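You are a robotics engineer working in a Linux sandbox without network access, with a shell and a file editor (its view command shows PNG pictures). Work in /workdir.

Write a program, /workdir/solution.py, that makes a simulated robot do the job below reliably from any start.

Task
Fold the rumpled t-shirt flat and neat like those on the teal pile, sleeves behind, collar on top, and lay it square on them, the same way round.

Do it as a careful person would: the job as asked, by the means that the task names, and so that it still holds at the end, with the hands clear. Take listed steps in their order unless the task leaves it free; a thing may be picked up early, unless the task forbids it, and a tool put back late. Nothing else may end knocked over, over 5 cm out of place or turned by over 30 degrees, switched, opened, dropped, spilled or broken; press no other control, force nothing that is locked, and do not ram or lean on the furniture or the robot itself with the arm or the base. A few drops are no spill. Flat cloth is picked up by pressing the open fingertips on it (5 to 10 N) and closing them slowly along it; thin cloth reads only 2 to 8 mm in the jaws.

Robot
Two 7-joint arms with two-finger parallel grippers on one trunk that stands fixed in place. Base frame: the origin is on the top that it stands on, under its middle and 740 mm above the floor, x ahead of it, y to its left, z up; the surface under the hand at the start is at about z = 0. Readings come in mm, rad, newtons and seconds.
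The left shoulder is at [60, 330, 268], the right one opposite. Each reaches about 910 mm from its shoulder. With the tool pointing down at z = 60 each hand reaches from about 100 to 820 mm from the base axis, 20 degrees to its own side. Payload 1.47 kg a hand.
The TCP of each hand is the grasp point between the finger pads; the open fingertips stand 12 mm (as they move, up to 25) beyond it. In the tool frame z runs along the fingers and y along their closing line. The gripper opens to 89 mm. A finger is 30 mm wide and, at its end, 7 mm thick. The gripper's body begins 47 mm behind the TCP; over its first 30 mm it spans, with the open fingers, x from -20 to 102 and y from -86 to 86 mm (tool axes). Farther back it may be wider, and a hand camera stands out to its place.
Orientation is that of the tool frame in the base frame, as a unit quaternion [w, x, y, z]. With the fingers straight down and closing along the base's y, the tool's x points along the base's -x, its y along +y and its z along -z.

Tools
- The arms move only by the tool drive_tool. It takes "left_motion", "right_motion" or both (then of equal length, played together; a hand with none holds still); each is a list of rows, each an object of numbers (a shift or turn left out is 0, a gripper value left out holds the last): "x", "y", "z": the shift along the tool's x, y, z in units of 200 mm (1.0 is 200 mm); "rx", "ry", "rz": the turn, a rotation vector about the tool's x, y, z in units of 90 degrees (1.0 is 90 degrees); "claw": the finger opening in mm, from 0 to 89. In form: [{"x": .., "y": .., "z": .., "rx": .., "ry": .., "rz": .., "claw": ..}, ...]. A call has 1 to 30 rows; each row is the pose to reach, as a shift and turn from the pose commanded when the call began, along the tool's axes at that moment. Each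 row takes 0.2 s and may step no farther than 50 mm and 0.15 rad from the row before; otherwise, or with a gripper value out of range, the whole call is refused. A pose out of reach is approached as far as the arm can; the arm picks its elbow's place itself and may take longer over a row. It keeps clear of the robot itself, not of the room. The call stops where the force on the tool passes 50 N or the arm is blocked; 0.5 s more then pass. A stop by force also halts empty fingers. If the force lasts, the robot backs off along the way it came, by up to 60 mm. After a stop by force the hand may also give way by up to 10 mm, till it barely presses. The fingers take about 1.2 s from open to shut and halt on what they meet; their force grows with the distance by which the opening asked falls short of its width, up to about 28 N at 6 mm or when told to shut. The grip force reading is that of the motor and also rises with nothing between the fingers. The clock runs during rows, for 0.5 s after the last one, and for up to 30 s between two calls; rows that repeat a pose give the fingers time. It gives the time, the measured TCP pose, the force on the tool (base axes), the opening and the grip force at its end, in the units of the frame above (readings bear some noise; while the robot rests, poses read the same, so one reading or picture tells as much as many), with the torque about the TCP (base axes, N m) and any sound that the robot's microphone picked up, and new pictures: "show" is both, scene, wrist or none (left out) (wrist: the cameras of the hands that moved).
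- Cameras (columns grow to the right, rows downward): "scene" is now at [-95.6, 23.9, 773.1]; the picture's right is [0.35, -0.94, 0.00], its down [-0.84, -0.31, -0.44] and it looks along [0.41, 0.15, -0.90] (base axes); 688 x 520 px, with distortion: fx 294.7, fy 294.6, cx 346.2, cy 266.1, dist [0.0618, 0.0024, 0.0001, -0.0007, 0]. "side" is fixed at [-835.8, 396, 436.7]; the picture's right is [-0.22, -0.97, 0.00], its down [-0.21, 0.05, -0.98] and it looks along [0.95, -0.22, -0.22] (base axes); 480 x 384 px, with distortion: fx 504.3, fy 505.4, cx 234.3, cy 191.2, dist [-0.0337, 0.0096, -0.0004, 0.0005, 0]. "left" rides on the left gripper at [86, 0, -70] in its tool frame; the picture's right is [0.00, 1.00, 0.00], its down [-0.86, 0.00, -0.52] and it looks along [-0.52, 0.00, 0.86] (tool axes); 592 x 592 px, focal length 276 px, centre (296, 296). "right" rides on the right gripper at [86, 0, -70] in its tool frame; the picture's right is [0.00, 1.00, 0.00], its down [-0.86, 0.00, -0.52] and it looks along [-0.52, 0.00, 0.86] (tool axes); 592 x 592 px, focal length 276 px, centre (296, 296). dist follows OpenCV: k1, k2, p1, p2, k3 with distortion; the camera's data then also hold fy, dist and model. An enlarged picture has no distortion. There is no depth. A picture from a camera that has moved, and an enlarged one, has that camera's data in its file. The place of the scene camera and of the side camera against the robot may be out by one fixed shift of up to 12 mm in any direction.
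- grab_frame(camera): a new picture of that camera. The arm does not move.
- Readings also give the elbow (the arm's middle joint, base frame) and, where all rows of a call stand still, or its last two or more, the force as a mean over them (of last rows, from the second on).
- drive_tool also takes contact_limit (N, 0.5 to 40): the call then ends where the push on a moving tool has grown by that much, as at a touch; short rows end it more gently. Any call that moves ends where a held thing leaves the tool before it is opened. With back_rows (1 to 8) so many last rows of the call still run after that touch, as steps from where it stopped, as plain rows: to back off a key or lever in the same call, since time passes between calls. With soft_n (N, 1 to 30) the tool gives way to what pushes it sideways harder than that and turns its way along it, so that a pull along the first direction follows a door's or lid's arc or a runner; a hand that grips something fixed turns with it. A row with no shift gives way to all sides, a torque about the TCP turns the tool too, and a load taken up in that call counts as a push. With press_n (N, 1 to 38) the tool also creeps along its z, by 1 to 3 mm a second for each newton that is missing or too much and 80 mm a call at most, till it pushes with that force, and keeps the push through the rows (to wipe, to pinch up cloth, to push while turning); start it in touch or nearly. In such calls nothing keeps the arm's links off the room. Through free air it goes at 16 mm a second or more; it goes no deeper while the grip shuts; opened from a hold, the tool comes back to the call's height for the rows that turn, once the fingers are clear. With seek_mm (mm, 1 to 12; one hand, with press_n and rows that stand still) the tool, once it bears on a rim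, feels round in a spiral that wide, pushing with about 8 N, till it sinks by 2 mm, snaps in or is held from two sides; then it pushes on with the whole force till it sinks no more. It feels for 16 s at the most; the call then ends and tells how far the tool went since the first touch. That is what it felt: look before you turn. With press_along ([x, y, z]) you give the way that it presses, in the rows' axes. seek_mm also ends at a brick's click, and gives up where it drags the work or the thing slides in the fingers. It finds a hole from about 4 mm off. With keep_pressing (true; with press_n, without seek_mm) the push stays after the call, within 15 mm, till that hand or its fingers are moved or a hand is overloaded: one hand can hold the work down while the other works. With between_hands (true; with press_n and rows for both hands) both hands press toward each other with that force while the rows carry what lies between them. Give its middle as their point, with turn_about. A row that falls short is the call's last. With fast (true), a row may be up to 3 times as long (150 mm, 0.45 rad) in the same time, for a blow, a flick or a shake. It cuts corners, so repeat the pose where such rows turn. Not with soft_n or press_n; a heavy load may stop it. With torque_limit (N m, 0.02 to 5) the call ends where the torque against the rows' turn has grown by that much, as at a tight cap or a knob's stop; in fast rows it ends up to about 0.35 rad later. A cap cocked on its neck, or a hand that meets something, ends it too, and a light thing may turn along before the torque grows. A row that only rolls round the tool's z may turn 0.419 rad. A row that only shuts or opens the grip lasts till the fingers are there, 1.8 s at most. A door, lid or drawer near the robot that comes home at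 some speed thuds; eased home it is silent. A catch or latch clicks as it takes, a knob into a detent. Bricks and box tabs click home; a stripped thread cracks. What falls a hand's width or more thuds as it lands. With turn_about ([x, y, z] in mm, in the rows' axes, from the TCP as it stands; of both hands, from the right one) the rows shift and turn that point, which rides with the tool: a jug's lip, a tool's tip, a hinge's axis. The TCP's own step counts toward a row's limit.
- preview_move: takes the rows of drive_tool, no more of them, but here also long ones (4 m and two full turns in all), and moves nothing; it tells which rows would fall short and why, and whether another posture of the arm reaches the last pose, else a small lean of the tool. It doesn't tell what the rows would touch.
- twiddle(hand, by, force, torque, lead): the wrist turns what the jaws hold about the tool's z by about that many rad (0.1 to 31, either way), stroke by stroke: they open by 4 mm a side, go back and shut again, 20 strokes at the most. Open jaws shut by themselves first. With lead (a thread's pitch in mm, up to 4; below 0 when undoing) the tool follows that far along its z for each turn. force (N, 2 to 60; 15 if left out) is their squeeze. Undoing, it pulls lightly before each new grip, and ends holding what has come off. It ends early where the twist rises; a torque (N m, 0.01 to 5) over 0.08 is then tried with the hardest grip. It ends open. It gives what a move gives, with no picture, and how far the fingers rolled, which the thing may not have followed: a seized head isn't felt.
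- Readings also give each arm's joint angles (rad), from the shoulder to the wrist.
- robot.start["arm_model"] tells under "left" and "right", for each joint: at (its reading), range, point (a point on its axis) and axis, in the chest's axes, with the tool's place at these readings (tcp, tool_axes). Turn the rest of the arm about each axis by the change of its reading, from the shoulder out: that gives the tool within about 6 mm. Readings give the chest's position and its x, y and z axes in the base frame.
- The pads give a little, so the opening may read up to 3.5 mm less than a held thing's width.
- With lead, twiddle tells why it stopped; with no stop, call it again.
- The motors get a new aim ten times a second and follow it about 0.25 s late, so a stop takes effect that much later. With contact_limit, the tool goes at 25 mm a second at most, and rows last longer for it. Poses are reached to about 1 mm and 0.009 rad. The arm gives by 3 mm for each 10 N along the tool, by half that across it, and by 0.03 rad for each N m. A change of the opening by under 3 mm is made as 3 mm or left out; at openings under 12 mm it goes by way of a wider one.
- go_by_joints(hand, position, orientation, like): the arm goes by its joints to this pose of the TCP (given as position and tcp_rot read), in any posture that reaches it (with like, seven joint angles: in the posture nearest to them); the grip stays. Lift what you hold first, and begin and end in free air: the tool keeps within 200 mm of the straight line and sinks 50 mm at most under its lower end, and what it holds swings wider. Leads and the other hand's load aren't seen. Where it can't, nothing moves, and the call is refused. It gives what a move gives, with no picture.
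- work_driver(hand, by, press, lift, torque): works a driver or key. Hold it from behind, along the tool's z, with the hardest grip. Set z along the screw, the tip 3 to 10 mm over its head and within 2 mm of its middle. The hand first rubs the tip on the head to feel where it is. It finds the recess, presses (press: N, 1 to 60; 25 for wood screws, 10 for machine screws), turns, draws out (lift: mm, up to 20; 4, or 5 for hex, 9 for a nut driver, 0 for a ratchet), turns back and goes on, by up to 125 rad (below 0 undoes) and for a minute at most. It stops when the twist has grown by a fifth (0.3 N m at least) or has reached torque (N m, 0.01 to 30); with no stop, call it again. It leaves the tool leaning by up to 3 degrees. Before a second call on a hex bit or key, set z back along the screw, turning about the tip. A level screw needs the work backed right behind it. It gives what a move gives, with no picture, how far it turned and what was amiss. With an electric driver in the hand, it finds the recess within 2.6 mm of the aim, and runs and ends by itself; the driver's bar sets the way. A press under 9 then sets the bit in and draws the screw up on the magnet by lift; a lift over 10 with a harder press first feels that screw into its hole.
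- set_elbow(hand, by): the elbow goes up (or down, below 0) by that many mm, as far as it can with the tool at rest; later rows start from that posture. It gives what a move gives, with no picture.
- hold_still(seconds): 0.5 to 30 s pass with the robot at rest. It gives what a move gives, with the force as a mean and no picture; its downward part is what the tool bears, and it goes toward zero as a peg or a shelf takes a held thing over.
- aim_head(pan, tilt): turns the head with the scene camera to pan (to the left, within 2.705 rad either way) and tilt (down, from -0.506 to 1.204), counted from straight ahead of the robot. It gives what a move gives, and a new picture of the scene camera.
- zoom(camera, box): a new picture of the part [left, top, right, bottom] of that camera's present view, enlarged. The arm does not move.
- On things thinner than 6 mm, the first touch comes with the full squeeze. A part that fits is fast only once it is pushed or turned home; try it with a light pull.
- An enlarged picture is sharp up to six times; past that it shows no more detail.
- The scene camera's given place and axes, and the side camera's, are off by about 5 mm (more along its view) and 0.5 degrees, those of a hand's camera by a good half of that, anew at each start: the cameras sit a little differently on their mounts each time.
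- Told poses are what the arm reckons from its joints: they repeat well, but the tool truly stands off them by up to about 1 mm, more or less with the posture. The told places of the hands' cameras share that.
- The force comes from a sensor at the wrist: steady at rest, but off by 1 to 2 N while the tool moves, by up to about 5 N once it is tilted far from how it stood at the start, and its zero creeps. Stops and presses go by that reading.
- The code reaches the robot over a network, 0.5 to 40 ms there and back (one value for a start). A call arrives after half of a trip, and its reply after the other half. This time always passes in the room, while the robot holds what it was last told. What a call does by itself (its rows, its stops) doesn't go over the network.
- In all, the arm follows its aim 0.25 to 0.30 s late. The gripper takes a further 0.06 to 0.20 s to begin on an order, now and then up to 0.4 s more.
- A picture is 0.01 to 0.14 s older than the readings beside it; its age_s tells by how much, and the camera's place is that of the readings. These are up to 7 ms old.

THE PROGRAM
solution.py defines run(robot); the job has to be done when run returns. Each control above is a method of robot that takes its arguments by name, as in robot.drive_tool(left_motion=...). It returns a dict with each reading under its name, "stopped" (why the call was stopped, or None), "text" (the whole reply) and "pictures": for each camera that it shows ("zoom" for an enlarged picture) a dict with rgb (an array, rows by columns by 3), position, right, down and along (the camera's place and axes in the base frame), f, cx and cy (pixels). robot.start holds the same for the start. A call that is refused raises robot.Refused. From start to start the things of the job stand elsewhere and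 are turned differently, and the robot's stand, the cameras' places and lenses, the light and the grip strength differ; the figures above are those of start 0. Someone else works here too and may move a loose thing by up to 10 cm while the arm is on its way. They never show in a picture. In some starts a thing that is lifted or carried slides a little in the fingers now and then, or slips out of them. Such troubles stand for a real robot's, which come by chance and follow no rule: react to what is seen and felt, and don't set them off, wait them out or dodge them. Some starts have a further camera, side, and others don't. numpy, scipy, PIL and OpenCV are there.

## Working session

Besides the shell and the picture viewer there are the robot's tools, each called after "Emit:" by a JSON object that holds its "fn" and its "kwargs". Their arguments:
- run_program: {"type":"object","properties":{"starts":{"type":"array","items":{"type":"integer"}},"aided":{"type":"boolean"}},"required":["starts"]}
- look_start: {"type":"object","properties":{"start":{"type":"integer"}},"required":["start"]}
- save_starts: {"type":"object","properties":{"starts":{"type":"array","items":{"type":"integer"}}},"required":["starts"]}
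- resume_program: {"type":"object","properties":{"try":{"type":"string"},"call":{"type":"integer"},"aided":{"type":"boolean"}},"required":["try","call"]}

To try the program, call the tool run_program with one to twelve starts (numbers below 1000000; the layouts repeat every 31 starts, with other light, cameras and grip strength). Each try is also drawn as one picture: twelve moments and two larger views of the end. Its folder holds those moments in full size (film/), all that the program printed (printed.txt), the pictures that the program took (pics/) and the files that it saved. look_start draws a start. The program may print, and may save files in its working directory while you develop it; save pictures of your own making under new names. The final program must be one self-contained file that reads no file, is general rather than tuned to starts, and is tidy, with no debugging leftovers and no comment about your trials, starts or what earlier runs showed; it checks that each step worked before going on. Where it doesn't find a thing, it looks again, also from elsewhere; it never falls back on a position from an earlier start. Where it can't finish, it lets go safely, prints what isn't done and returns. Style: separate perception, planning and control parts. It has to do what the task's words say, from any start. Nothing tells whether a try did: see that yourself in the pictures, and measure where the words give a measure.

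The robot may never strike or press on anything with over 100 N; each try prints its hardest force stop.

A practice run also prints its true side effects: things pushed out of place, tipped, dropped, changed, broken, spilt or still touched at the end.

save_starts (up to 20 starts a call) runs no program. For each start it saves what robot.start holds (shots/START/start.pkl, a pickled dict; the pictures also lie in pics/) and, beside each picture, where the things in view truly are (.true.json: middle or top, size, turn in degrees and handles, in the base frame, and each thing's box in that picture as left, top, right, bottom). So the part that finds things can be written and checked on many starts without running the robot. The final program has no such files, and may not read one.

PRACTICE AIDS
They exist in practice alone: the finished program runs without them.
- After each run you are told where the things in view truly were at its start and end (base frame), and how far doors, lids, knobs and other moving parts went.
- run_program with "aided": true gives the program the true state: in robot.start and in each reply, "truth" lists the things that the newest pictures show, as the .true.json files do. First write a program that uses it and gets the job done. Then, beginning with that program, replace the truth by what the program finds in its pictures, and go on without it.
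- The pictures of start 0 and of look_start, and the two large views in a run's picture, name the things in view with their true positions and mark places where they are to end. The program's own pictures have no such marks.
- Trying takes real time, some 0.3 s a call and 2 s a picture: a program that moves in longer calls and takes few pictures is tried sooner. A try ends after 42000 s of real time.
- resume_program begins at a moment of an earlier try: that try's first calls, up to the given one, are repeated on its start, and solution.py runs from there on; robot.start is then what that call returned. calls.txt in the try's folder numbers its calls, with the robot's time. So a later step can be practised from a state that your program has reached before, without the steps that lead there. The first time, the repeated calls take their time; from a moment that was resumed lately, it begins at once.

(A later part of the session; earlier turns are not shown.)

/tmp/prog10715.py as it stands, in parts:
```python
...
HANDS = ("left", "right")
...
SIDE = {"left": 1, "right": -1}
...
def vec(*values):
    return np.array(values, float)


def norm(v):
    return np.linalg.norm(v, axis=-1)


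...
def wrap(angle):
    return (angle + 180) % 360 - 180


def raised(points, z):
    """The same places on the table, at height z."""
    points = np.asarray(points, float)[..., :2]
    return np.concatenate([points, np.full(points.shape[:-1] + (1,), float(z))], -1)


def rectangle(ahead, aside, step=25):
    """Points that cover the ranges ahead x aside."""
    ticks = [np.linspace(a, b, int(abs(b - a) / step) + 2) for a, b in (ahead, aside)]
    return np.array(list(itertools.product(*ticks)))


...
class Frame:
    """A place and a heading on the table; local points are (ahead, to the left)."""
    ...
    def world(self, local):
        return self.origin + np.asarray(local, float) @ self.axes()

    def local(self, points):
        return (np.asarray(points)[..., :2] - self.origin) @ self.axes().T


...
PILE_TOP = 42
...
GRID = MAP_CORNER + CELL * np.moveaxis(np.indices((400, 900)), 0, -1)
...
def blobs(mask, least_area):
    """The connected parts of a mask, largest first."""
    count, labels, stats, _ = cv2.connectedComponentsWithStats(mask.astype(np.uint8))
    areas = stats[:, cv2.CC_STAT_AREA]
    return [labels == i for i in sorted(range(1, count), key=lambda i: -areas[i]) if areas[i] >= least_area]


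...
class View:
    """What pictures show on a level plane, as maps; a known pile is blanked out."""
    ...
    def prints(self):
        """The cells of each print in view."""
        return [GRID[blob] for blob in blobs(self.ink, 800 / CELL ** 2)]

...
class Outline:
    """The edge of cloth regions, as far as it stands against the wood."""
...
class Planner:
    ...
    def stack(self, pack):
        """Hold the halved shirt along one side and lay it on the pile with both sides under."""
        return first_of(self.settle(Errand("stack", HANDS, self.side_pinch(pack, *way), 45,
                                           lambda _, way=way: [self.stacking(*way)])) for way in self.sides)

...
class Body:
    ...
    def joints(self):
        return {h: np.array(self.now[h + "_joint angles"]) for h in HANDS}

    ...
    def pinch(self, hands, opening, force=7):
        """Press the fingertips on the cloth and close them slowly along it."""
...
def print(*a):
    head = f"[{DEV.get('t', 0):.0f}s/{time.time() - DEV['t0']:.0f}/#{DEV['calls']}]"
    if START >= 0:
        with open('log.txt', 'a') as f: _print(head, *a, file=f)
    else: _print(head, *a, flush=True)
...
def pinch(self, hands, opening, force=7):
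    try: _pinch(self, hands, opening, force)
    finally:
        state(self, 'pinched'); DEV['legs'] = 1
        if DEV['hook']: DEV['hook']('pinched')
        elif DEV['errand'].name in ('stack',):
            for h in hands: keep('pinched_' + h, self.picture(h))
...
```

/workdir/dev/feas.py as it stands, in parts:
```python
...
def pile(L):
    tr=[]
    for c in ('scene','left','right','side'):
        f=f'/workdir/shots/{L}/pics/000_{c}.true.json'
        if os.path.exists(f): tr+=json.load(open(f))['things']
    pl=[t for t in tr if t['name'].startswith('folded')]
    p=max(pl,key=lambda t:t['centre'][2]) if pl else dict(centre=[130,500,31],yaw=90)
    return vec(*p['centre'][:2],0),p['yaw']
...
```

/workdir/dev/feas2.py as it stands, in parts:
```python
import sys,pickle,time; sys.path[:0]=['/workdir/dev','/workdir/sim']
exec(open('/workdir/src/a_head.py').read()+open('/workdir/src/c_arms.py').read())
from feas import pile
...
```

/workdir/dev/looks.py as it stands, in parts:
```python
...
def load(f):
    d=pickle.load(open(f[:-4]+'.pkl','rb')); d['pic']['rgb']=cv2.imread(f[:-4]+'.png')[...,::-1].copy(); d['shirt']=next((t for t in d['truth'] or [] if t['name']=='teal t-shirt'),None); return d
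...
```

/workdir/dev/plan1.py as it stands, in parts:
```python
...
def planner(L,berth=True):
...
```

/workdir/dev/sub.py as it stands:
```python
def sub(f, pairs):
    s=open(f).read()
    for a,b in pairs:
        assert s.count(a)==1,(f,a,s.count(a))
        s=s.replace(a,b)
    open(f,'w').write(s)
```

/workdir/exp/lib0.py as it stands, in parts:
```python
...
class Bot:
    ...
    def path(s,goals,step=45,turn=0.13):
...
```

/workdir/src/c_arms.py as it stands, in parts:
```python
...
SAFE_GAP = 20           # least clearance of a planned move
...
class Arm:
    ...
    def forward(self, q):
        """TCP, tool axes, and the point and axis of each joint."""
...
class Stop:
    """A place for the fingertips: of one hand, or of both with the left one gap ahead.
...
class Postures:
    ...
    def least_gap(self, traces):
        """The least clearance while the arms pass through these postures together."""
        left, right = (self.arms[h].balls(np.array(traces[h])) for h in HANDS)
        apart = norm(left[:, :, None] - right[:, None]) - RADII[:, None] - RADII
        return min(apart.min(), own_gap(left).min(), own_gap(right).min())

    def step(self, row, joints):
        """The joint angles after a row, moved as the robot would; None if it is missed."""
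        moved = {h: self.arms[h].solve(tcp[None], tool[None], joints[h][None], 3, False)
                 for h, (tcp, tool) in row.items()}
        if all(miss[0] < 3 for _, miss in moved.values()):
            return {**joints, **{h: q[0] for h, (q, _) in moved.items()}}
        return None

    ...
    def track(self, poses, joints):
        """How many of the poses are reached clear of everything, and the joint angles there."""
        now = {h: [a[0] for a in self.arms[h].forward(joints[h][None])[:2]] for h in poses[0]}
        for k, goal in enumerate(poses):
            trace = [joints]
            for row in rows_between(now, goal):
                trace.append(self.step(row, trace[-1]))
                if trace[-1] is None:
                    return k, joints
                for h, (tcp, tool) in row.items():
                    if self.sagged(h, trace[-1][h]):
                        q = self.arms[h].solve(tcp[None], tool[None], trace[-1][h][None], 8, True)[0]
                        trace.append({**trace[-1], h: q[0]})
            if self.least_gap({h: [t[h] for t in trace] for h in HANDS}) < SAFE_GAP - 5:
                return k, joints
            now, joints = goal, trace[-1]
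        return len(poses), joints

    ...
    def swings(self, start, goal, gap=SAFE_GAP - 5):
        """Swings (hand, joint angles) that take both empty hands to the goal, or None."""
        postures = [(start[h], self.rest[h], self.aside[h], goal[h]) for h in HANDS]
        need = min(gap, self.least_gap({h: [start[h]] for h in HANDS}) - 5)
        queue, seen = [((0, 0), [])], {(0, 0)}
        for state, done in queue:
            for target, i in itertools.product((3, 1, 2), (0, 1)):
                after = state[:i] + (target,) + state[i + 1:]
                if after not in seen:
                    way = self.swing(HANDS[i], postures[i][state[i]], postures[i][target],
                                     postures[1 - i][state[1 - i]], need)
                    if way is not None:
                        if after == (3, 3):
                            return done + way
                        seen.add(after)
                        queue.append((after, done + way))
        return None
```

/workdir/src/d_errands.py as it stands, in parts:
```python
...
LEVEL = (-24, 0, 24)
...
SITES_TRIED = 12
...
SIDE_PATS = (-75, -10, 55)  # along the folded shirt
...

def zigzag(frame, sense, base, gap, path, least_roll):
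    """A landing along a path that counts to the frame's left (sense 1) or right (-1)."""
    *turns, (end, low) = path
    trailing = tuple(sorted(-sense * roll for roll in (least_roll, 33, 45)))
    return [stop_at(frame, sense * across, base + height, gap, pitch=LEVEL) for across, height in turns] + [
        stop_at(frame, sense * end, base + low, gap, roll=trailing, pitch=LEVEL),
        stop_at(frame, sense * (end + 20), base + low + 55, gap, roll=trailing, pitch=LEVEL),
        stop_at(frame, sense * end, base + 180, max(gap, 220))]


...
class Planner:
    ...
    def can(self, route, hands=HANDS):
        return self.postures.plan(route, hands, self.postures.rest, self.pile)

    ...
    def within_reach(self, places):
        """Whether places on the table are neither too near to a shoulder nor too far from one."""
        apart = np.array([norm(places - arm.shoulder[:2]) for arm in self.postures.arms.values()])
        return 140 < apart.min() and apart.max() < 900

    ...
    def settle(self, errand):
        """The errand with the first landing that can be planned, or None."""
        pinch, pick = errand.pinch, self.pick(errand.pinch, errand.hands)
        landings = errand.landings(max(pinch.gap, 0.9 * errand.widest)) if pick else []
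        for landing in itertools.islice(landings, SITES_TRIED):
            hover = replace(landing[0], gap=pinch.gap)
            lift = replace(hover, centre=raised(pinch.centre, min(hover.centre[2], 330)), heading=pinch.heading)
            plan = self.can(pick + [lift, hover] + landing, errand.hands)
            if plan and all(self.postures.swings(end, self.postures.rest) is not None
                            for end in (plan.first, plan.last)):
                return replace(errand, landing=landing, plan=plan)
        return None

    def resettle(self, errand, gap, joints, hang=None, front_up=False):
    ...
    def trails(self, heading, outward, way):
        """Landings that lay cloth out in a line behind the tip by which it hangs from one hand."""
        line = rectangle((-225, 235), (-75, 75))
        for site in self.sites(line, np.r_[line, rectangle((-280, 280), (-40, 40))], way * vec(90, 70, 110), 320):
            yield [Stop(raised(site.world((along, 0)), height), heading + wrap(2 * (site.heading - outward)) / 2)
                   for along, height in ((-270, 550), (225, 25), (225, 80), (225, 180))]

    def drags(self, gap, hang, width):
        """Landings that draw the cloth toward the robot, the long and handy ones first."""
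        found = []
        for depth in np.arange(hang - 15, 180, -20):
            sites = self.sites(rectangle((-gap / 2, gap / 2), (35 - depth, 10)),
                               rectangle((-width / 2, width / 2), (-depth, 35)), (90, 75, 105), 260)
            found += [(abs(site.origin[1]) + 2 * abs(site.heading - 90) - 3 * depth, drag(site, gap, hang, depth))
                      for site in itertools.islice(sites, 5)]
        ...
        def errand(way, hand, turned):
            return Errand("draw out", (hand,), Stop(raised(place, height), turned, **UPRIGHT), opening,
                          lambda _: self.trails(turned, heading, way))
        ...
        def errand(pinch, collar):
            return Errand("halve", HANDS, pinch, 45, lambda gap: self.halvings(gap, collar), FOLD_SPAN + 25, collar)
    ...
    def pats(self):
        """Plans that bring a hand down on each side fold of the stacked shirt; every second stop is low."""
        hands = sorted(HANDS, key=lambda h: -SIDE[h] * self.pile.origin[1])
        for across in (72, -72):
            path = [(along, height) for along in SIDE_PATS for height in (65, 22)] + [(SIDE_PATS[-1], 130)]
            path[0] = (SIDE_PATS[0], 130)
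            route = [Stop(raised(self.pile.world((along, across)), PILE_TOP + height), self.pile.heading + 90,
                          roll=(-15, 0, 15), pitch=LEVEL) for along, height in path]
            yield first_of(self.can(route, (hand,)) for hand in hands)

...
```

View /workdir/view/a.png

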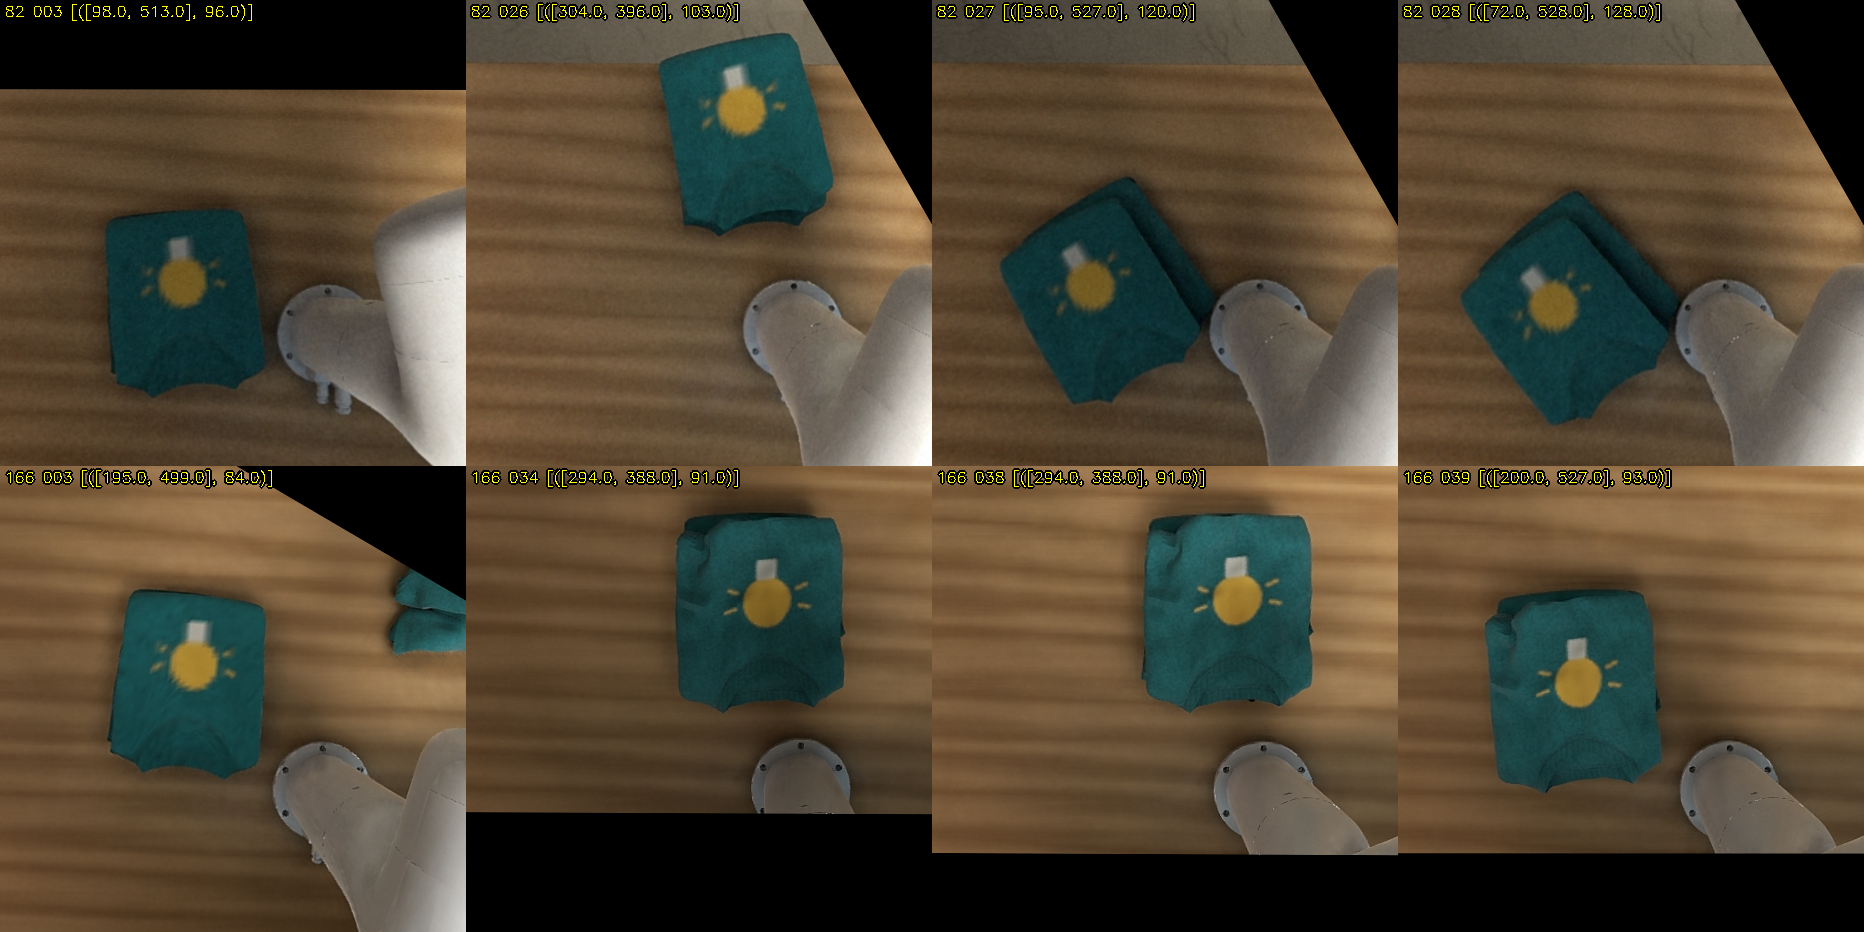

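```bash
cd /workdir; cat > dev/skew.py <<'E'
import sys; sys.path.insert(0,'/workdir/dev'); from looks import *
for run in sys.argv[1:]:
  for dd in sorted(glob.glob(f'/workdir/runs/{run}_start*')):
    log=open(dd+'/log.txt').read()
    if 'STACKED' not in log: continue
    fs=sorted(glob.glob(dd+'/[0-9]*.png')); k=next(i for i,f in enumerate(fs) if 'final_scene' in f)
    d=load(fs[k-1]); pile=Frame(*d['pile'])
    m=re.search(r'ERRAND stack.*landing \[(.*?)\] \[(.*?)\]',log); end=np.array(m.group(2).split(),float); side=int(np.sign(pile.local(end)[1]))
    pk=re.findall(r"PACK .* length (\d+) print (\d+) \('neck', \[(.*?), (.*?)\]",log[:m.start()])[-1]
    view=View([d['pic']],58); reg=min(blobs(view.cloth,4000),key=lambda r:norm(GRID[r].mean(0)-pile.origin)); O=Outline([reg],view.wood); L=pile.local(O.points); out=[]
    for name,sel,ax in (('near',(L[:,1]*side>60)&(abs(L[:,0]+10)<80),1),('far',(L[:,1]*side<-60)&(abs(L[:,0]+10)<80),1),('fold',(L[:,0]<-70)&(abs(L[:,1])<70),0)):
        a,b=np.polyfit(L[sel,1-ax],L[sel,ax],1); out.append(f"{name} {abs(b):4.0f} {np.degrees(a)*(1 if ax else -1)*-side:5.1f}")
    pr=pile.local(view.prints()[0].mean(0)); nk=pile.local(np.array(d['shirt']['neck']))
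    print(dd[-12:].rjust(12),f'side {side:2d}',*out,'| print',(pr*(1,side)).round(),'neck',(nk*(1,side)).round(),'| pack',pk[0],pk[1],'neck',float(pk[2]),float(pk[3])*side,'top',d['shirt']['top_z'])
E
python dev/skew.py 016 017
```

```text
016_start135 side  1 near   92  -0.6 far   84   2.0 fold  120   2.1 | print [-26.  -2.] neck [93.  2.] | pack 226 86 neck 90.0 -4.0 top 89.0
/016_start47 side  1 near   92   0.2 far   97   8.4 fold  117   4.0 | print [-20.  -2.] neck [102.  -8.] | pack 236 94 neck 102.0 -3.0 top 84.0
/016_start50 side  1 near   87  -0.0 far  104   0.8 fold  111   4.8 | print [-10.  -8.] neck [ 99. -20.] | pack 230 102 neck 103.0 -7.0 top 93.0
/016_start56 side  1 near   84  -1.0 far   90   7.1 fold  112   1.0 | print [-25.  -5.] neck [ 97. -13.] | pack 221 86 neck 94.0 -5.0 top 95.0
/016_start61 side  1 near   91  -0.9 far  102   2.7 fold  131   3.1 | print [-43.  -1.] neck [74.  4.] | pack 234 90 neck 81.0 11.0 top 85.0
/016_start62 side  1 near   90   1.2 far   95  -6.4 fold  113  -3.5 | print [-23.   3.] neck [102.  13.] | pack 231 87 neck 100.0 14.0 top 88.0
017_start166 side  1 near  100  -0.1 far   88   1.6 fold  105  -0.2 | print [-4. 14.] neck [112.  10.] | pack 224 95 neck 102.0 1.0 top 91.0
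/017_start54 side -1 near   99   4.3 far   90   1.1 fold  113   9.1 | print [-21.  13.] neck [100. -13.] | pack 229 90 neck 103.0 -10.0 top 77.0
/017_start65 side  1 near   93  -0.5 far   89   6.3 fold  109   2.6 | print [-22.  -8.] neck [98. -3.] | pack 227 86 neck 92.0 1.0 top 79.0
/017_start66 side  1 near   89  -3.0 far   95   5.0 fold  110  -4.7 | print [-8. -3.] neck [106.   7.] | pack 235 96 neck 103.0 5.0 top 90.0
/017_start68 side  1 near   90  -0.3 far   93   0.4 fold  110  -0.1 | print [-19.   1.] neck [98. -5.] | pack 228 93 neck 97.0 -1.0 top 83.0
/017_start69 side  1 near   92  -4.1 far   95   4.1 fold  105  -1.3 | print [-17.  -5.] neck [92.  2.] | pack 219 87 neck 88.0 21.0 top 85.0
/017_start76 side -1 near  100   5.2 far   96  -2.5 fold  114   7.7 | print [-23.   3.] neck [105.  10.] | pack 229 95 neck 100.0 22.0 top 86.0
/017_start81 side  1 near   86   0.6 far  106  -2.8 fold  115   9.6 | print [-30.  -8.] neck [106. -28.] | pack 221 81 neck 106.0 -20.0 top 74.0
/017_start88 side  1 near   97  -3.0 far   91  -0.8 fold  114  -1.6 | print [-22.  -3.] neck [105.   1.] | pack 229 87 neck 106.0 -4.0 top 80.0
```

```bash
cd /workdir; cat dev/sub.py; python - <<'E'
import sys; sys.path.insert(0,'/workdir/dev'); from sub import sub
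sub('src/d_errands.py',[
('''        for landing in itertools.islice(landings, SITES_TRIED):
            hover = replace(landing[0], gap=pinch.gap)
            lift = replace(hover, centre=raised(pinch.centre, min(hover.centre[2], 330)), heading=pinch.heading)
            plan = self.can(pick + [lift, hover] + landing, errand.hands)
            if plan and all(self.postures.swings(end, self.postures.rest) is not None
                            for end in (plan.first, plan.last)):
                return replace(errand, landing=landing, plan=plan)
        return None
''','''        for landing in itertools.islice(landings, SITES_TRIED):
            for carry in carries(pinch, replace(landing[0], gap=pinch.gap)):
                plan = self.can(pick + carry + landing, errand.hands)
                if plan and all(self.postures.swings(end, self.postures.rest) is not None
                                for end in (plan.first, plan.last)):
                    return replace(errand, landing=landing, plan=plan)
        return None
'''),
('''def zigzag(frame,''','''def carries(pinch, hover):
    """Ways from a pinch to where the cloth hangs ready.

    One hand makes a wide turn once the cloth hangs free; two may need the room in front for it.
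    """
    lift = replace(hover, centre=raised(pinch.centre, min(hover.centre[2], 330)), heading=pinch.heading)
    turn, between = hover.heading - pinch.heading, (pinch.centre + hover.centre) / 2
    if not pinch.gap:
        return [[lift, replace(hover, heading=pinch.heading), hover] if abs(turn) > 90 else [lift, hover]]
    in_front = replace(hover, centre=vec(VX, VY * between[1], hover.centre[2]), heading=pinch.heading + turn / 2)
    return [[lift, hover], [lift, in_front, hover]][:1 + (abs(turn) > 45)]


VX, VY = 390, 0.5


def zigzag(frame,'''),
('''        """Landings that lay cloth out in a line behind the tip by which it hangs from one hand."""
        line = rectangle((-225, 235), (-75, 75))
        for site in self.sites(line, np.r_[line, rectangle((-280, 280), (-40, 40))], way * vec(90, 70, 110), 320):
            yield [Stop(raised(site.world((along, 0)), height), heading + wrap(2 * (site.heading - outward)) / 2)
                   for along, height in ((-270, 550), (225, 25), (225, 80), (225, 180))]
''','''        """Landings that lay cloth out in a line behind the tip by which it hangs from one hand.

        The hand turns the tip to point the way if it can; otherwise the tip trails and curls up.
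        """
        line = rectangle((-225, 235), (-75, 75))
        sites = self.sites(line, np.r_[line, rectangle((-280, 280), (-40, 40))], way * vec(90, 70, 110), 320)
        sites = list(itertools.islice(sites, SITES_TRIED // 2))
        for extras, site in itertools.product(((0, 360, -360), (180, -180)), sites):
            for turn in wrap(site.heading - outward) + vec(*extras):
                if abs(turn) < (220 if extras[0] == 0 else 100):
                    yield [Stop(raised(site.world((along, 0)), height), heading + turn)
                           for along, height in ((-270, 550), (225, 25), (225, 80), (225, 180))]
'''),
('''        """Plans that bring a hand down on each side fold of the stacked shirt; every second stop is low."""
        hands = sorted(HANDS, key=lambda h: -SIDE[h] * self.pile.origin[1])
        for across in (72, -72):
            path = [(along, height) for along in SIDE_PATS for height in (65, 22)] + [(SIDE_PATS[-1], 130)]
            path[0] = (SIDE_PATS[0], 130)
            route = [Stop(raised(self.pile.world((along, across)), PILE_TOP + height), self.pile.heading + 90,
                          roll=(-15, 0, 15), pitch=LEVEL) for along, height in path]
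''','''        """Plans that bring a hand down on each side fold of the stacked shirt, in threes: over, on, over."""
        hands = sorted(HANDS, key=lambda h: -SIDE[h] * self.pile.origin[1])
        heights = [130, 22, 90, 90, 22, 90, 90, 22, 130]
        for across in (72, -72):
            route = [Stop(raised(self.pile.world((along, across)), PILE_TOP + height), self.pile.heading + 90,
                          roll=(-15, 0, 15), pitch=LEVEL) for along, height in zip(np.repeat(SIDE_PATS, 3), heights)]
'''),
])
sub('src/c_arms.py',[
('''        now = {h: [a[0] for a in self.arms[h].forward(joints[h][None])[:2]] for h in poses[0]}
''','''        now = {h: [a[0] for a in self.arms[h].forward(joints[h][None])[:2]] for h in poses[0]}
        need = self.gap_to_keep(joints, SAFE_GAP - 5)
'''),
('''for h in HANDS}) < SAFE_GAP - 5:
''','''for h in HANDS}) < need:
'''),
('''        need = min(gap, self.least_gap({h: [start[h]] for h in HANDS}) - 5)
''','''        need = self.gap_to_keep(start, gap)
'''),
('''    def step(self, row, joints):''','''    def gap_to_keep(self, joints, gap):
        """The clearance to ask of a move from these joint angles, which may be short of it already."""
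        return min(gap, self.least_gap({h: [joints[h]] for h in HANDS}) - 5)

    def step(self, row, joints):'''),
])
E
cat > /tmp/via.py <<'E'
import sys; sys.path.insert(0,'/workdir/dev'); import plan1; from plan1 import *
rng=np.random.default_rng(1); cases=[]
for L in map(int,sys.argv[1:]):
    P=planner(L); body=rectangle((-125,125),(-105,105)); whole=np.r_[rectangle((-160,160),(-112,112)),rectangle((-200,200),(-50,50))]
    S=[s for s in P.sites(body,whole,range(0,181,15),330,25) if P.within_reach(s.world(body))][:150]
    S=[S[i] for i in rng.choice(len(S),min(len(S),10),replace=False)]; res={}
    c0=plan1.carries
    for v in (None,(390,.5),(390,1),(450,.5)):
        if v: plan1.VX,plan1.VY=v; plan1.carries=c0
        else: plan1.carries=lambda p,h:c0(p,h)[:1]
        t=time.time(); res[v]=(sum(P.stack(Frame(s.origin,s.heading+90*c)) is not None for s in S for c in (1,-1)),round(time.time()-t))
    plan1.carries=c0; print(L,len(S),res,flush=True)
E
timeout 570 python /tmp/via.py 0 5 14 26 11 & timeout 570 python /tmp/via.py 19 20 3 6 23; wait
```

```text
def sub(f, pairs):
    s=open(f).read()
    for a,b in pairs:
        assert s.count(a)==1,(f,a,s.count(a))
        s=s.replace(a,b)
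    open(f,'w').write(s)
0 10 {None: (13, 15), (390, 0.5): (14, 17), (390, 1): (14, 19), (450, 0.5): (14, 19)}
19 10 {None: (11, 16), (390, 0.5): (11, 23), (390, 1): (11, 22), (450, 0.5): (11, 24)}
5 10 {None: (7, 12), (390, 0.5): (8, 15), (390, 1): (8, 15), (450, 0.5): (8, 14)}
20 pushes [({'left': 0}, True, True), ({'left': 0}, True, True), ({'left': 0}, True, True), ({'left': 0}, True, True)] [('right', 1)]
20 10 {None: (10, 9), (390, 0.5): (10, 12), (390, 1): (10, 12), (450, 0.5): (10, 12)}
14 5 {None: (5, 6), (390, 0.5): (5, 8), (390, 1): (5, 7), (450, 0.5): (5, 7)}
3 10 {None: (13, 14), (390, 0.5): (13, 17), (390, 1): (13, 17), (450, 0.5): (13, 16)}
26 10 {None: (5, 9), (390, 0.5): (7, 15), (390, 1): (7, 15), (450, 0.5): (7, 15)}
6 10 {None: (7, 9), (390, 0.5): (7, 12), (390, 1): (7, 12), (450, 0.5): (7, 13)}
11 pushes [({'left': 0}, True, True), ({'left': 0}, True, True), ({'left': 0}, True, True), ({'left': 0}, True, True)] [('right', 1)]
11 10 {None: (9, 9), (390, 0.5): (9, 14), (390, 1): (9, 13), (450, 0.5): (9, 14)}
23 10 {None: (16, 17), (390, 0.5): (17, 15), (390, 1): (17, 18), (450, 0.5): (17, 15)}
```

```bash
cd /workdir; ls; wc -l src/*; cat build.sh; cat src/e_control.py
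```

```text
__pycache__
build.sh
cmd
dev
exp
old
pics
runs
shots
sim
solution.py
src
start0
tools
view
   80 src/a_head.py
  378 src/b_sight.py
  386 src/c_arms.py
  335 src/d_errands.py
  415 src/e_control.py
 1594 total
#!/bin/bash
# build.sh out [overlay files...]
out=$1; shift; cd /workdir; cat src/*.py "$@" > $out
# ========================================================================= control

HOLDING = 0.8       # least opening with cloth in the jaws
TWO_LAYERS = 5.3    # and with both layers of the halved shirt
PUSHING = 70        # opening for sliding the pile
PATTING = 32        # and for pressing folds
STRETCH = 0.9       # newtons for each mm by which taut cloth is stretched


class Mishap(Exception):
    """A step did not go as planned; the next look decides how to go on."""


class Body:
    """Moves the robot and keeps its latest readings."""

    def __init__(self, robot, postures):
        self.robot, self.postures, self.now = robot, postures, dict(robot.start)
        self.head = np.array(robot.start["pictures"]["scene"]["position"])

    def call(self, tool, **arguments):
        try:
            reply = getattr(self.robot, tool)(**arguments)
        except self.robot.Refused as refusal:
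            raise Mishap(f"{tool} was refused: {refusal}") from refusal
        self.now.update(reply)
        return reply

    def joints(self):
        return {h: np.array(self.now[h + "_joint angles"]) for h in HANDS}

    def pose(self, hand):
        turn = Rotation.from_quat(np.roll(self.now[hand + "_tcp_rot"], -1))
        return np.array(self.now[hand + "_position"]), turn.as_matrix()

    def tip(self, hand):
        tcp, tool = self.pose(hand)
        return tcp + FINGERTIP * tool[:, 2]

    def holds(self, hand):
        return HOLDING < self.now[hand + "_opening"] < 20

    def picture(self, hand):
        return self.call("grab_frame", camera=hand)["pictures"][hand]

    def row(self, hand, pose, claw):
        tcp, tool = self.pose(hand)
        shift = tool.T @ (pose[0] - tcp) / 200
        turn = Rotation.from_matrix(tool.T @ pose[1]).as_rotvec() / (np.pi / 2)
        row = dict(zip(("x", "y", "z", "rx", "ry", "rz"), np.r_[shift, turn].tolist()))
        return row if claw is None else {**row, "claw": claw}

    def rows_through(self, goals, stride):
        starts = [{h: self.pose(h) for h in goals[0]}] + goals
        return [row for a, b in zip(starts, goals) for row in rows_between(a, b, stride)]

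    def drive(self, goals, stride=47, claw=None, **options):
        """Move through the poses; returns why the robot stopped early, if it did."""
        rows = self.rows_through(goals, stride)
        motions = {h + "_motion": [self.row(h, row[h], claw) for row in rows[:30]] for h in goals[0]}
        stopped = self.call("drive_tool", **motions, **options)["stopped"]
        return stopped if stopped or len(rows) <= 30 else self.drive(rows[30:], stride, claw, **options)

    def follow(self, goals, stride=47, claw=None):
        """Move through the poses with the elbows kept up, and make sure of arriving."""
        if all(norm(self.pose(h)[0] - tcp) < 2 and np.allclose(self.pose(h)[1], tool, atol=0.03)
               for goal in goals for h, (tcp, tool) in goal.items()):
            return
        rows = self.rows_through(goals, stride)
        while rows:
            count = self.postures.rows_till_sag(rows, self.joints())
            stopped = self.drive(rows[:count], stride, claw)
            if stopped or any(norm(self.pose(h)[0] - tcp) > 15 for h, (tcp, _) in rows[count - 1].items()):
                raise Mishap(stopped or "an arm fell short")
            for hand in goals[0]:
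                if self.postures.sagged(hand, self.joints()[hand], 0.75):
                    self.call("set_elbow", hand=hand, by=150)
            rows = rows[count:]

    def shifted(self, shifts):
        return [{h: (self.pose(h)[0] + shift, self.pose(h)[1]) for h, shift in shifts.items()}]

    def grip(self, hands, openings, **options):
        self.call("drive_tool", **{h + "_motion": [{"claw": float(w)} for w in openings] for h in hands}, **options)

    def assume(self, joints):
        """Take both empty hands to these postures."""
        swings = first_of(self.postures.swings(self.joints(), joints, gap) for gap in (SAFE_GAP - 5, 3))
        if swings is None:
            raise Mishap("the arms have no clear way")
        for hand, goal in swings:
            self.swing(hand, goal)

    def swing(self, hand, goal):
        """Go to a posture by the joints, or by rows along the same way if the robot finds none."""
        tcps, tools = self.postures.arms[hand].forward(np.linspace(self.joints()[hand], goal, 9)[1:])[:2]
        try:
            stopped = self.call("go_by_joints", hand=hand, position=tcps[-1].tolist(), like=goal.tolist(),
                                orientation=np.roll(Rotation.from_matrix(tools[-1]).as_quat(), 1).tolist())["stopped"]
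        except Mishap:
            stopped = self.follow([{hand: pose} for pose in zip(tcps, tools)])
        if stopped:
            raise Mishap(stopped)

    def glance(self, point):
        """A picture from the head, turned toward a point."""
        sight = point - self.head
        return self.call("aim_head", pan=np.radians(heading_of(sight)).item(),
                         tilt=min(np.arctan2(-sight[2], norm(sight[:2])).item(), 1.2))["pictures"]["scene"]

    def pinch(self, hands, opening, force=7):
        """Press the fingertips on the cloth and close them slowly along it."""
        self.grip(hands, [opening] * 7 + list(opening * vec(0.75, 0.5, 0.25, 0)), press_n=force)
        for _ in range(2):
            for hand in hands:
                if self.now[hand + "_opening"] > 12:
                    self.grip([hand], self.now[hand + "_opening"] * vec(0.5, 0), press_n=force)
        self.check_hold(hands)

    def take_both_layers(self, hands):
        """Pinch again, wider and harder, with each hand that has only the upper layer."""
        for opening in (56, 66):
            thin = [h for h in hands if self.now[h + "_opening"] < TWO_LAYERS]
            if thin:
                self.grip(thin, [opening])
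                self.pinch(thin, opening, 10)

    def check_hold(self, hands):
        if not all(self.holds(h) for h in hands):
            raise Mishap("a hand has no cloth")

    def tauten(self, widest):
        """Move the hands apart till the cloth pulls, then ease it; returns their gap."""
        line = self.tip("left") - self.tip("right")
        if widest > norm(line):
            self.drive(self.shifted({h: SIDE[h] * unit(line) * (widest - norm(line)) / 2 for h in HANDS}),
                       4.5, contact_limit=3)
        pull = np.mean([-SIDE[h] * unit(line) @ self.now[h + "_contact_force"] for h in HANDS])
        if pull > 1.5:
            self.follow(self.shifted({h: -SIDE[h] * unit(line) * (pull / STRETCH + 4) / 2 for h in HANDS}))
        return norm(self.tip("left") - self.tip("right"))

    def let_go(self):
        """Open the hands that are shut, low over the table if they can get there, and raise them."""
        hands = [h for h in HANDS if self.now[h + "_opening"] < 20]
        back = min(0, 360 - max([self.tip(h)[0] for h in hands], default=0))
        for height, pull in ((100, back), (100, 0), (200, 0)):
            down = self.shifted({h: vec(pull, 0, min(height - self.tip(h)[2], 0)) for h in hands})
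            if any(self.holds(h) for h in hands) and self.postures.track(down, self.joints())[0]:
                self.drive(down)
                break
        if hands:
            self.grip(hands, [50])
        up = {h: vec(0, 0, 170 - self.tip(h)[2]) for h in HANDS if self.tip(h)[2] < 160}
        if up:
            self.drive(self.shifted(up))


# ========================================================================= the job

ROUNDS = 38
LAST_REFOLDING = 20     # errands after which a shirt on the pile is left as it lies
MOST_MISSES = 7     # in a row, before the job is given up
MOST_LAYS = 4       # in a row, before the shirt is drawn out anew


class Job:
    """Looks, chooses the errand that brings the shirt nearest to done, and runs it."""

    def __init__(self, robot):
        self.postures = Postures(robot.start)
        self.body = Body(robot, self.postures)
        self.table = self.planner = self.place = self.home = None
        self.done, self.misses, self.faults, self.unchecked = [], 0, [], False

    def look(self, place):
        """A picture from above a place."""
        found = plan_look(self.postures, place[:2] + 25 * min(self.misses, 2) * toward(130 * self.misses))
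        if found is None:
            raise Mishap("there is no pose to look from")
        hand, joints = found
        self.body.assume(joints)
        if self.body.now[hand + "_opening"] < 80:
            self.body.grip([hand], [89])
        return self.body.picture(hand)

    def sweep(self):
        """Pictures of the table from more and more places."""
        for place in ((340, 330), (340, -330)):
            yield self.look(place)
        for place in ((300, 0), (260, 560), (260, -560), (450, 200), (450, -200)):
            if self.table is None or sample(self.table, place):
                yield self.look(place)

    def survey(self):
        """Find the table and the pile."""
        pictures = []
        for picture in self.sweep():
            pictures.append(picture)
            if len(pictures) > 1:
                self.table = find_table(View(pictures, 0))
                pile = first_of(find_pile([p]) for p in pictures[::-1])
                if pile and self.table is not None and self.measure_pile(pile.origin):
                    return
        raise Mishap("the pile was not found")

    def measure_pile(self, place):
        """Take the pile's place from straight above; returns whether it was found."""
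        pile = find_pile([self.look(place)])
        if pile and norm(pile.origin - place) > 40:
            pile = find_pile([self.look(pile.origin)])
        if pile:
            self.planner = Planner(self.postures, self.table, pile)
        return pile is not None

    def find_shirt(self):
        """The loose shirt seen from above, or None if it is not on the table."""
        def spot(pictures):
            if View(pictures, PILE_TOP - 5).bare(pile_points(self.planner.pile, -25)):
                self.survey()
            return Shirt.find(pictures, self.table, self.planner.pile)

        first = [] if self.place is None else [self.look(self.place)]
        for picture in itertools.chain(first, self.sweep()):
            shirt, pictures = spot([picture]), [picture]
            if shirt and norm(shirt.middle - picture["position"][:2]) > 150:
                pictures = [self.look(shirt.middle)]
                shirt = spot(pictures)
            if shirt and len(shirt.hidden()) > 0.05 * len(shirt.outline.points):
                shirt = spot(pictures + [self.look(shirt.hidden().mean(0))])
            if shirt:
                return shirt
        return None

    def just_did(self, name):
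        return bool(self.done) and self.done[-1].name == name

    def lays_in_a_row(self):
        return len(list(itertools.takewhile(lambda errand: errand.name == "lay", self.done[::-1])))

    def options(self, shirt):
        """The errands that would help, best first; None for those that can't be planned."""
        last = self.done[-1] if self.done else None
        body = shirt.body(last.collar_heading()) if self.just_did("lay") and shirt.area > HALF_OPEN else None
        hem_far = body is not None and toward(body.heading)[0] < 0
        if self.misses < 3:
            if self.just_did("halve"):
                yield self.for_pack(shirt.pack(last.collar_heading()))
            elif body:
                yield self.for_open_shirt(shirt, body, hem_far)
            elif shirt.area > HALF_OPEN and self.lays_in_a_row() < MOST_LAYS:
                yield from self.for_half_open_shirt(shirt)
        # The shoulders will show at the sleeve's end of the line, and both hands reach its inner end.
        way = -1 if last is None else self.planner.open_side * (1 if hem_far else -1)
        if self.just_did("draw out"):
            ends = np.array([shirt.inward(end, 18 + 8 * self.misses)[0] for end in shirt.ends()])
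            way = -np.sign((last.landing[1].centre - last.landing[0].centre)[1])
            if norm(ends[0] - ends[1]) > 335 and self.misses < 2:
                yield self.planner.spread(ends)
        tips = shirt.tips(last and last.held_line(), way)
        for k in range(len(tips)):
            yield self.planner.draw_out(*shirt.inward(tips[(k + self.misses) % len(tips)], 18), way)

    def for_half_open_shirt(self, shirt):
        """Lay it out by its shoulders or hem; a hem that is out of reach is drawn out by its corner."""
        shoulders, hem = shirt.shoulders(), shirt.hem()
        if shoulders is not None:
            yield self.planner.lay(shoulders, False)
        elif hem is not None:
            yield self.planner.lay(hem, True)
            yield self.planner.draw_out(*shirt.inward(shirt.outline.nearest(hem[0]), 18), self.planner.open_side)

    def for_open_shirt(self, shirt, body, hem_far):
        """Halve it if it lies flat and front up, or else turn it over by its far end."""
        fold = shirt.fold_line(body)
        if fold:
            return self.planner.halve(fold)
        places = shirt.end_places(body, *((-1, HEM_SPAN) if hem_far else (1, SHOULDER_SPAN)))
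        return None if places is None or self.lays_in_a_row() >= MOST_LAYS else self.planner.lay(places, hem_far)

    def for_pack(self, pack):
        """Stack it, or move it to where it can be stacked from."""
        if pack and self.measure_pile(self.planner.pile.origin):
            return self.planner.stack(pack) or self.planner.turn(pack)
        return None

    def adjust(self, errand):
        """Draw the hanging shirt taut, and fit the landing to how it hangs."""
        body, hang = self.body, ()
        gap = body.tauten(errand.widest)
        body.check_hold(HANDS)
        if errand.name == "lay":
            left, right = body.tip("left"), body.tip("right")
            hang = hanging(body.glance((left + right) / 2 - (0, 0, 200)), left, right)
        errand = self.planner.resettle(errand, gap, body.joints(), *hang)
        if errand is None:
            raise Mishap("there is no way to lay the shirt down")
        return errand

    def carry_out(self, errand, shirt):
        body, hands = self.body, errand.hands
        above, near, down, lift, hover = errand.plan.legs[:5]
        body.assume(errand.plan.first)
        if shirt and View([body.picture(h) for h in hands], 4).bare(shirt.core):
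            raise Mishap("the shirt has been moved")
        body.follow(above + near + down, 40, errand.opening)
        body.pinch(hands, errand.opening)
        if errand.name == "stack":
            body.take_both_layers(hands)
        body.follow(lift + hover)
        body.check_hold(hands)
        if errand.widest:
            errand = self.adjust(errand)
        self.place = (errand.landing[0].centre + errand.landing[-3].centre)[:2] / 2
        *lay, withdraw, rise = errand.plan.legs[-len(errand.landing):]
        for leg in lay:
            body.follow(leg, 28 if errand.name in ("halve", "stack") else 40)
            body.check_hold(hands)
        body.grip(hands, [28 if errand.name == "stack" else 40])
        self.done.append(errand)
        self.unchecked = errand.name == "stack"
        body.follow(withdraw + rise, 30)
        if errand.name == "stack":
            self.pat()

    def slide_pile(self, start, end):
        for plan in self.planner.pushes(start, end):
            self.body.assume(plan.first)
            self.body.follow(sum(plan.legs, []), 20, PUSHING)

    def fetch_pile(self):
        """Slide the pile to where both hands reach it; it will go back a little clearer of the arm's foot."""
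        pile, berth = self.planner.pile, self.planner.berth
        if self.home is None:
            self.home = pile.origin + (0, np.copysign(20, pile.origin[1]))
        self.slide_pile(pile.origin, berth.origin)
        if not self.measure_pile(berth.origin):
            self.survey()

    def restore_pile(self):
        """Slide the pile back if it was fetched; returns whether it is in its place."""
        if self.home is None:
            return True
        between = (self.home + self.planner.pile.origin) / 2
        cells = Stack(self.look(between), between).cells
        if cells is None:
            raise Mishap("the pile is not to be seen")
        if norm(cells.mean(0) - self.home) < 20:
            return True
        self.slide_pile(cells.mean(0), self.home)
        return False

    def pat(self):
        """Press the side folds of the stacked shirt flat."""
        for plan in filter(None, self.planner.pats()):
            self.body.assume(plan.first)
            for k, leg in enumerate(plan.legs):
                self.body.follow(leg, 30, PATTING)
                if k % 2:
                    self.body.grip(plan.flips, [PATTING] * 5, press_n=4)

    def inspect(self):
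        """Look at the shirt on the pile; returns whether it is to stay as it lies."""
        pile = self.planner.pile
        self.faults, self.unchecked = Stack(self.look(pile.origin), pile.origin).faults(pile), False
        if self.faults and len(self.done) <= LAST_REFOLDING:
            print("The shirt has to be folded again:", " and ".join(self.faults))
            return False
        return True

    def advance(self):
        """Take the next step; returns whether the folding is over."""
        if self.planner is None:
            self.survey()
        if self.unchecked:
            return self.inspect()
        shirt = None if self.just_did("stack") and not self.misses else self.find_shirt()
        if shirt and not self.planner.sides and not self.planner.reserved[shirt.region].any():
            self.fetch_pile()
            return False
        errand = first_of(self.options(shirt)) if shirt else self.planner.take_off()
        if errand is None:
            raise Mishap("no way was found to take hold of the shirt")
        self.carry_out(errand, shirt)
        self.misses = 0
        return False

    def persist(self, step, tries):
        """Repeat a step till it reports success; returns whether it did."""
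        self.misses = 0
        for _ in range(tries):
            try:
                if step():
                    return True
            except Mishap as mishap:
                print("A step went wrong:", mishap)
                self.misses += 1
                with contextlib.suppress(Mishap):
                    self.body.let_go()
                if self.misses == MOST_MISSES:
                    break
        return False


def run(robot):
    job = Job(robot)
    if not job.persist(job.advance, ROUNDS):
        print("Not done: the shirt does not lie folded on the pile.")
    elif job.faults:
        print("Not done: the shirt is not neat;", " and ".join(job.faults))
    else:
        print("The shirt lies folded on the pile.")
    if not job.persist(job.restore_pile, 4):
        print("Not done: the pile is not back in its place.")
```

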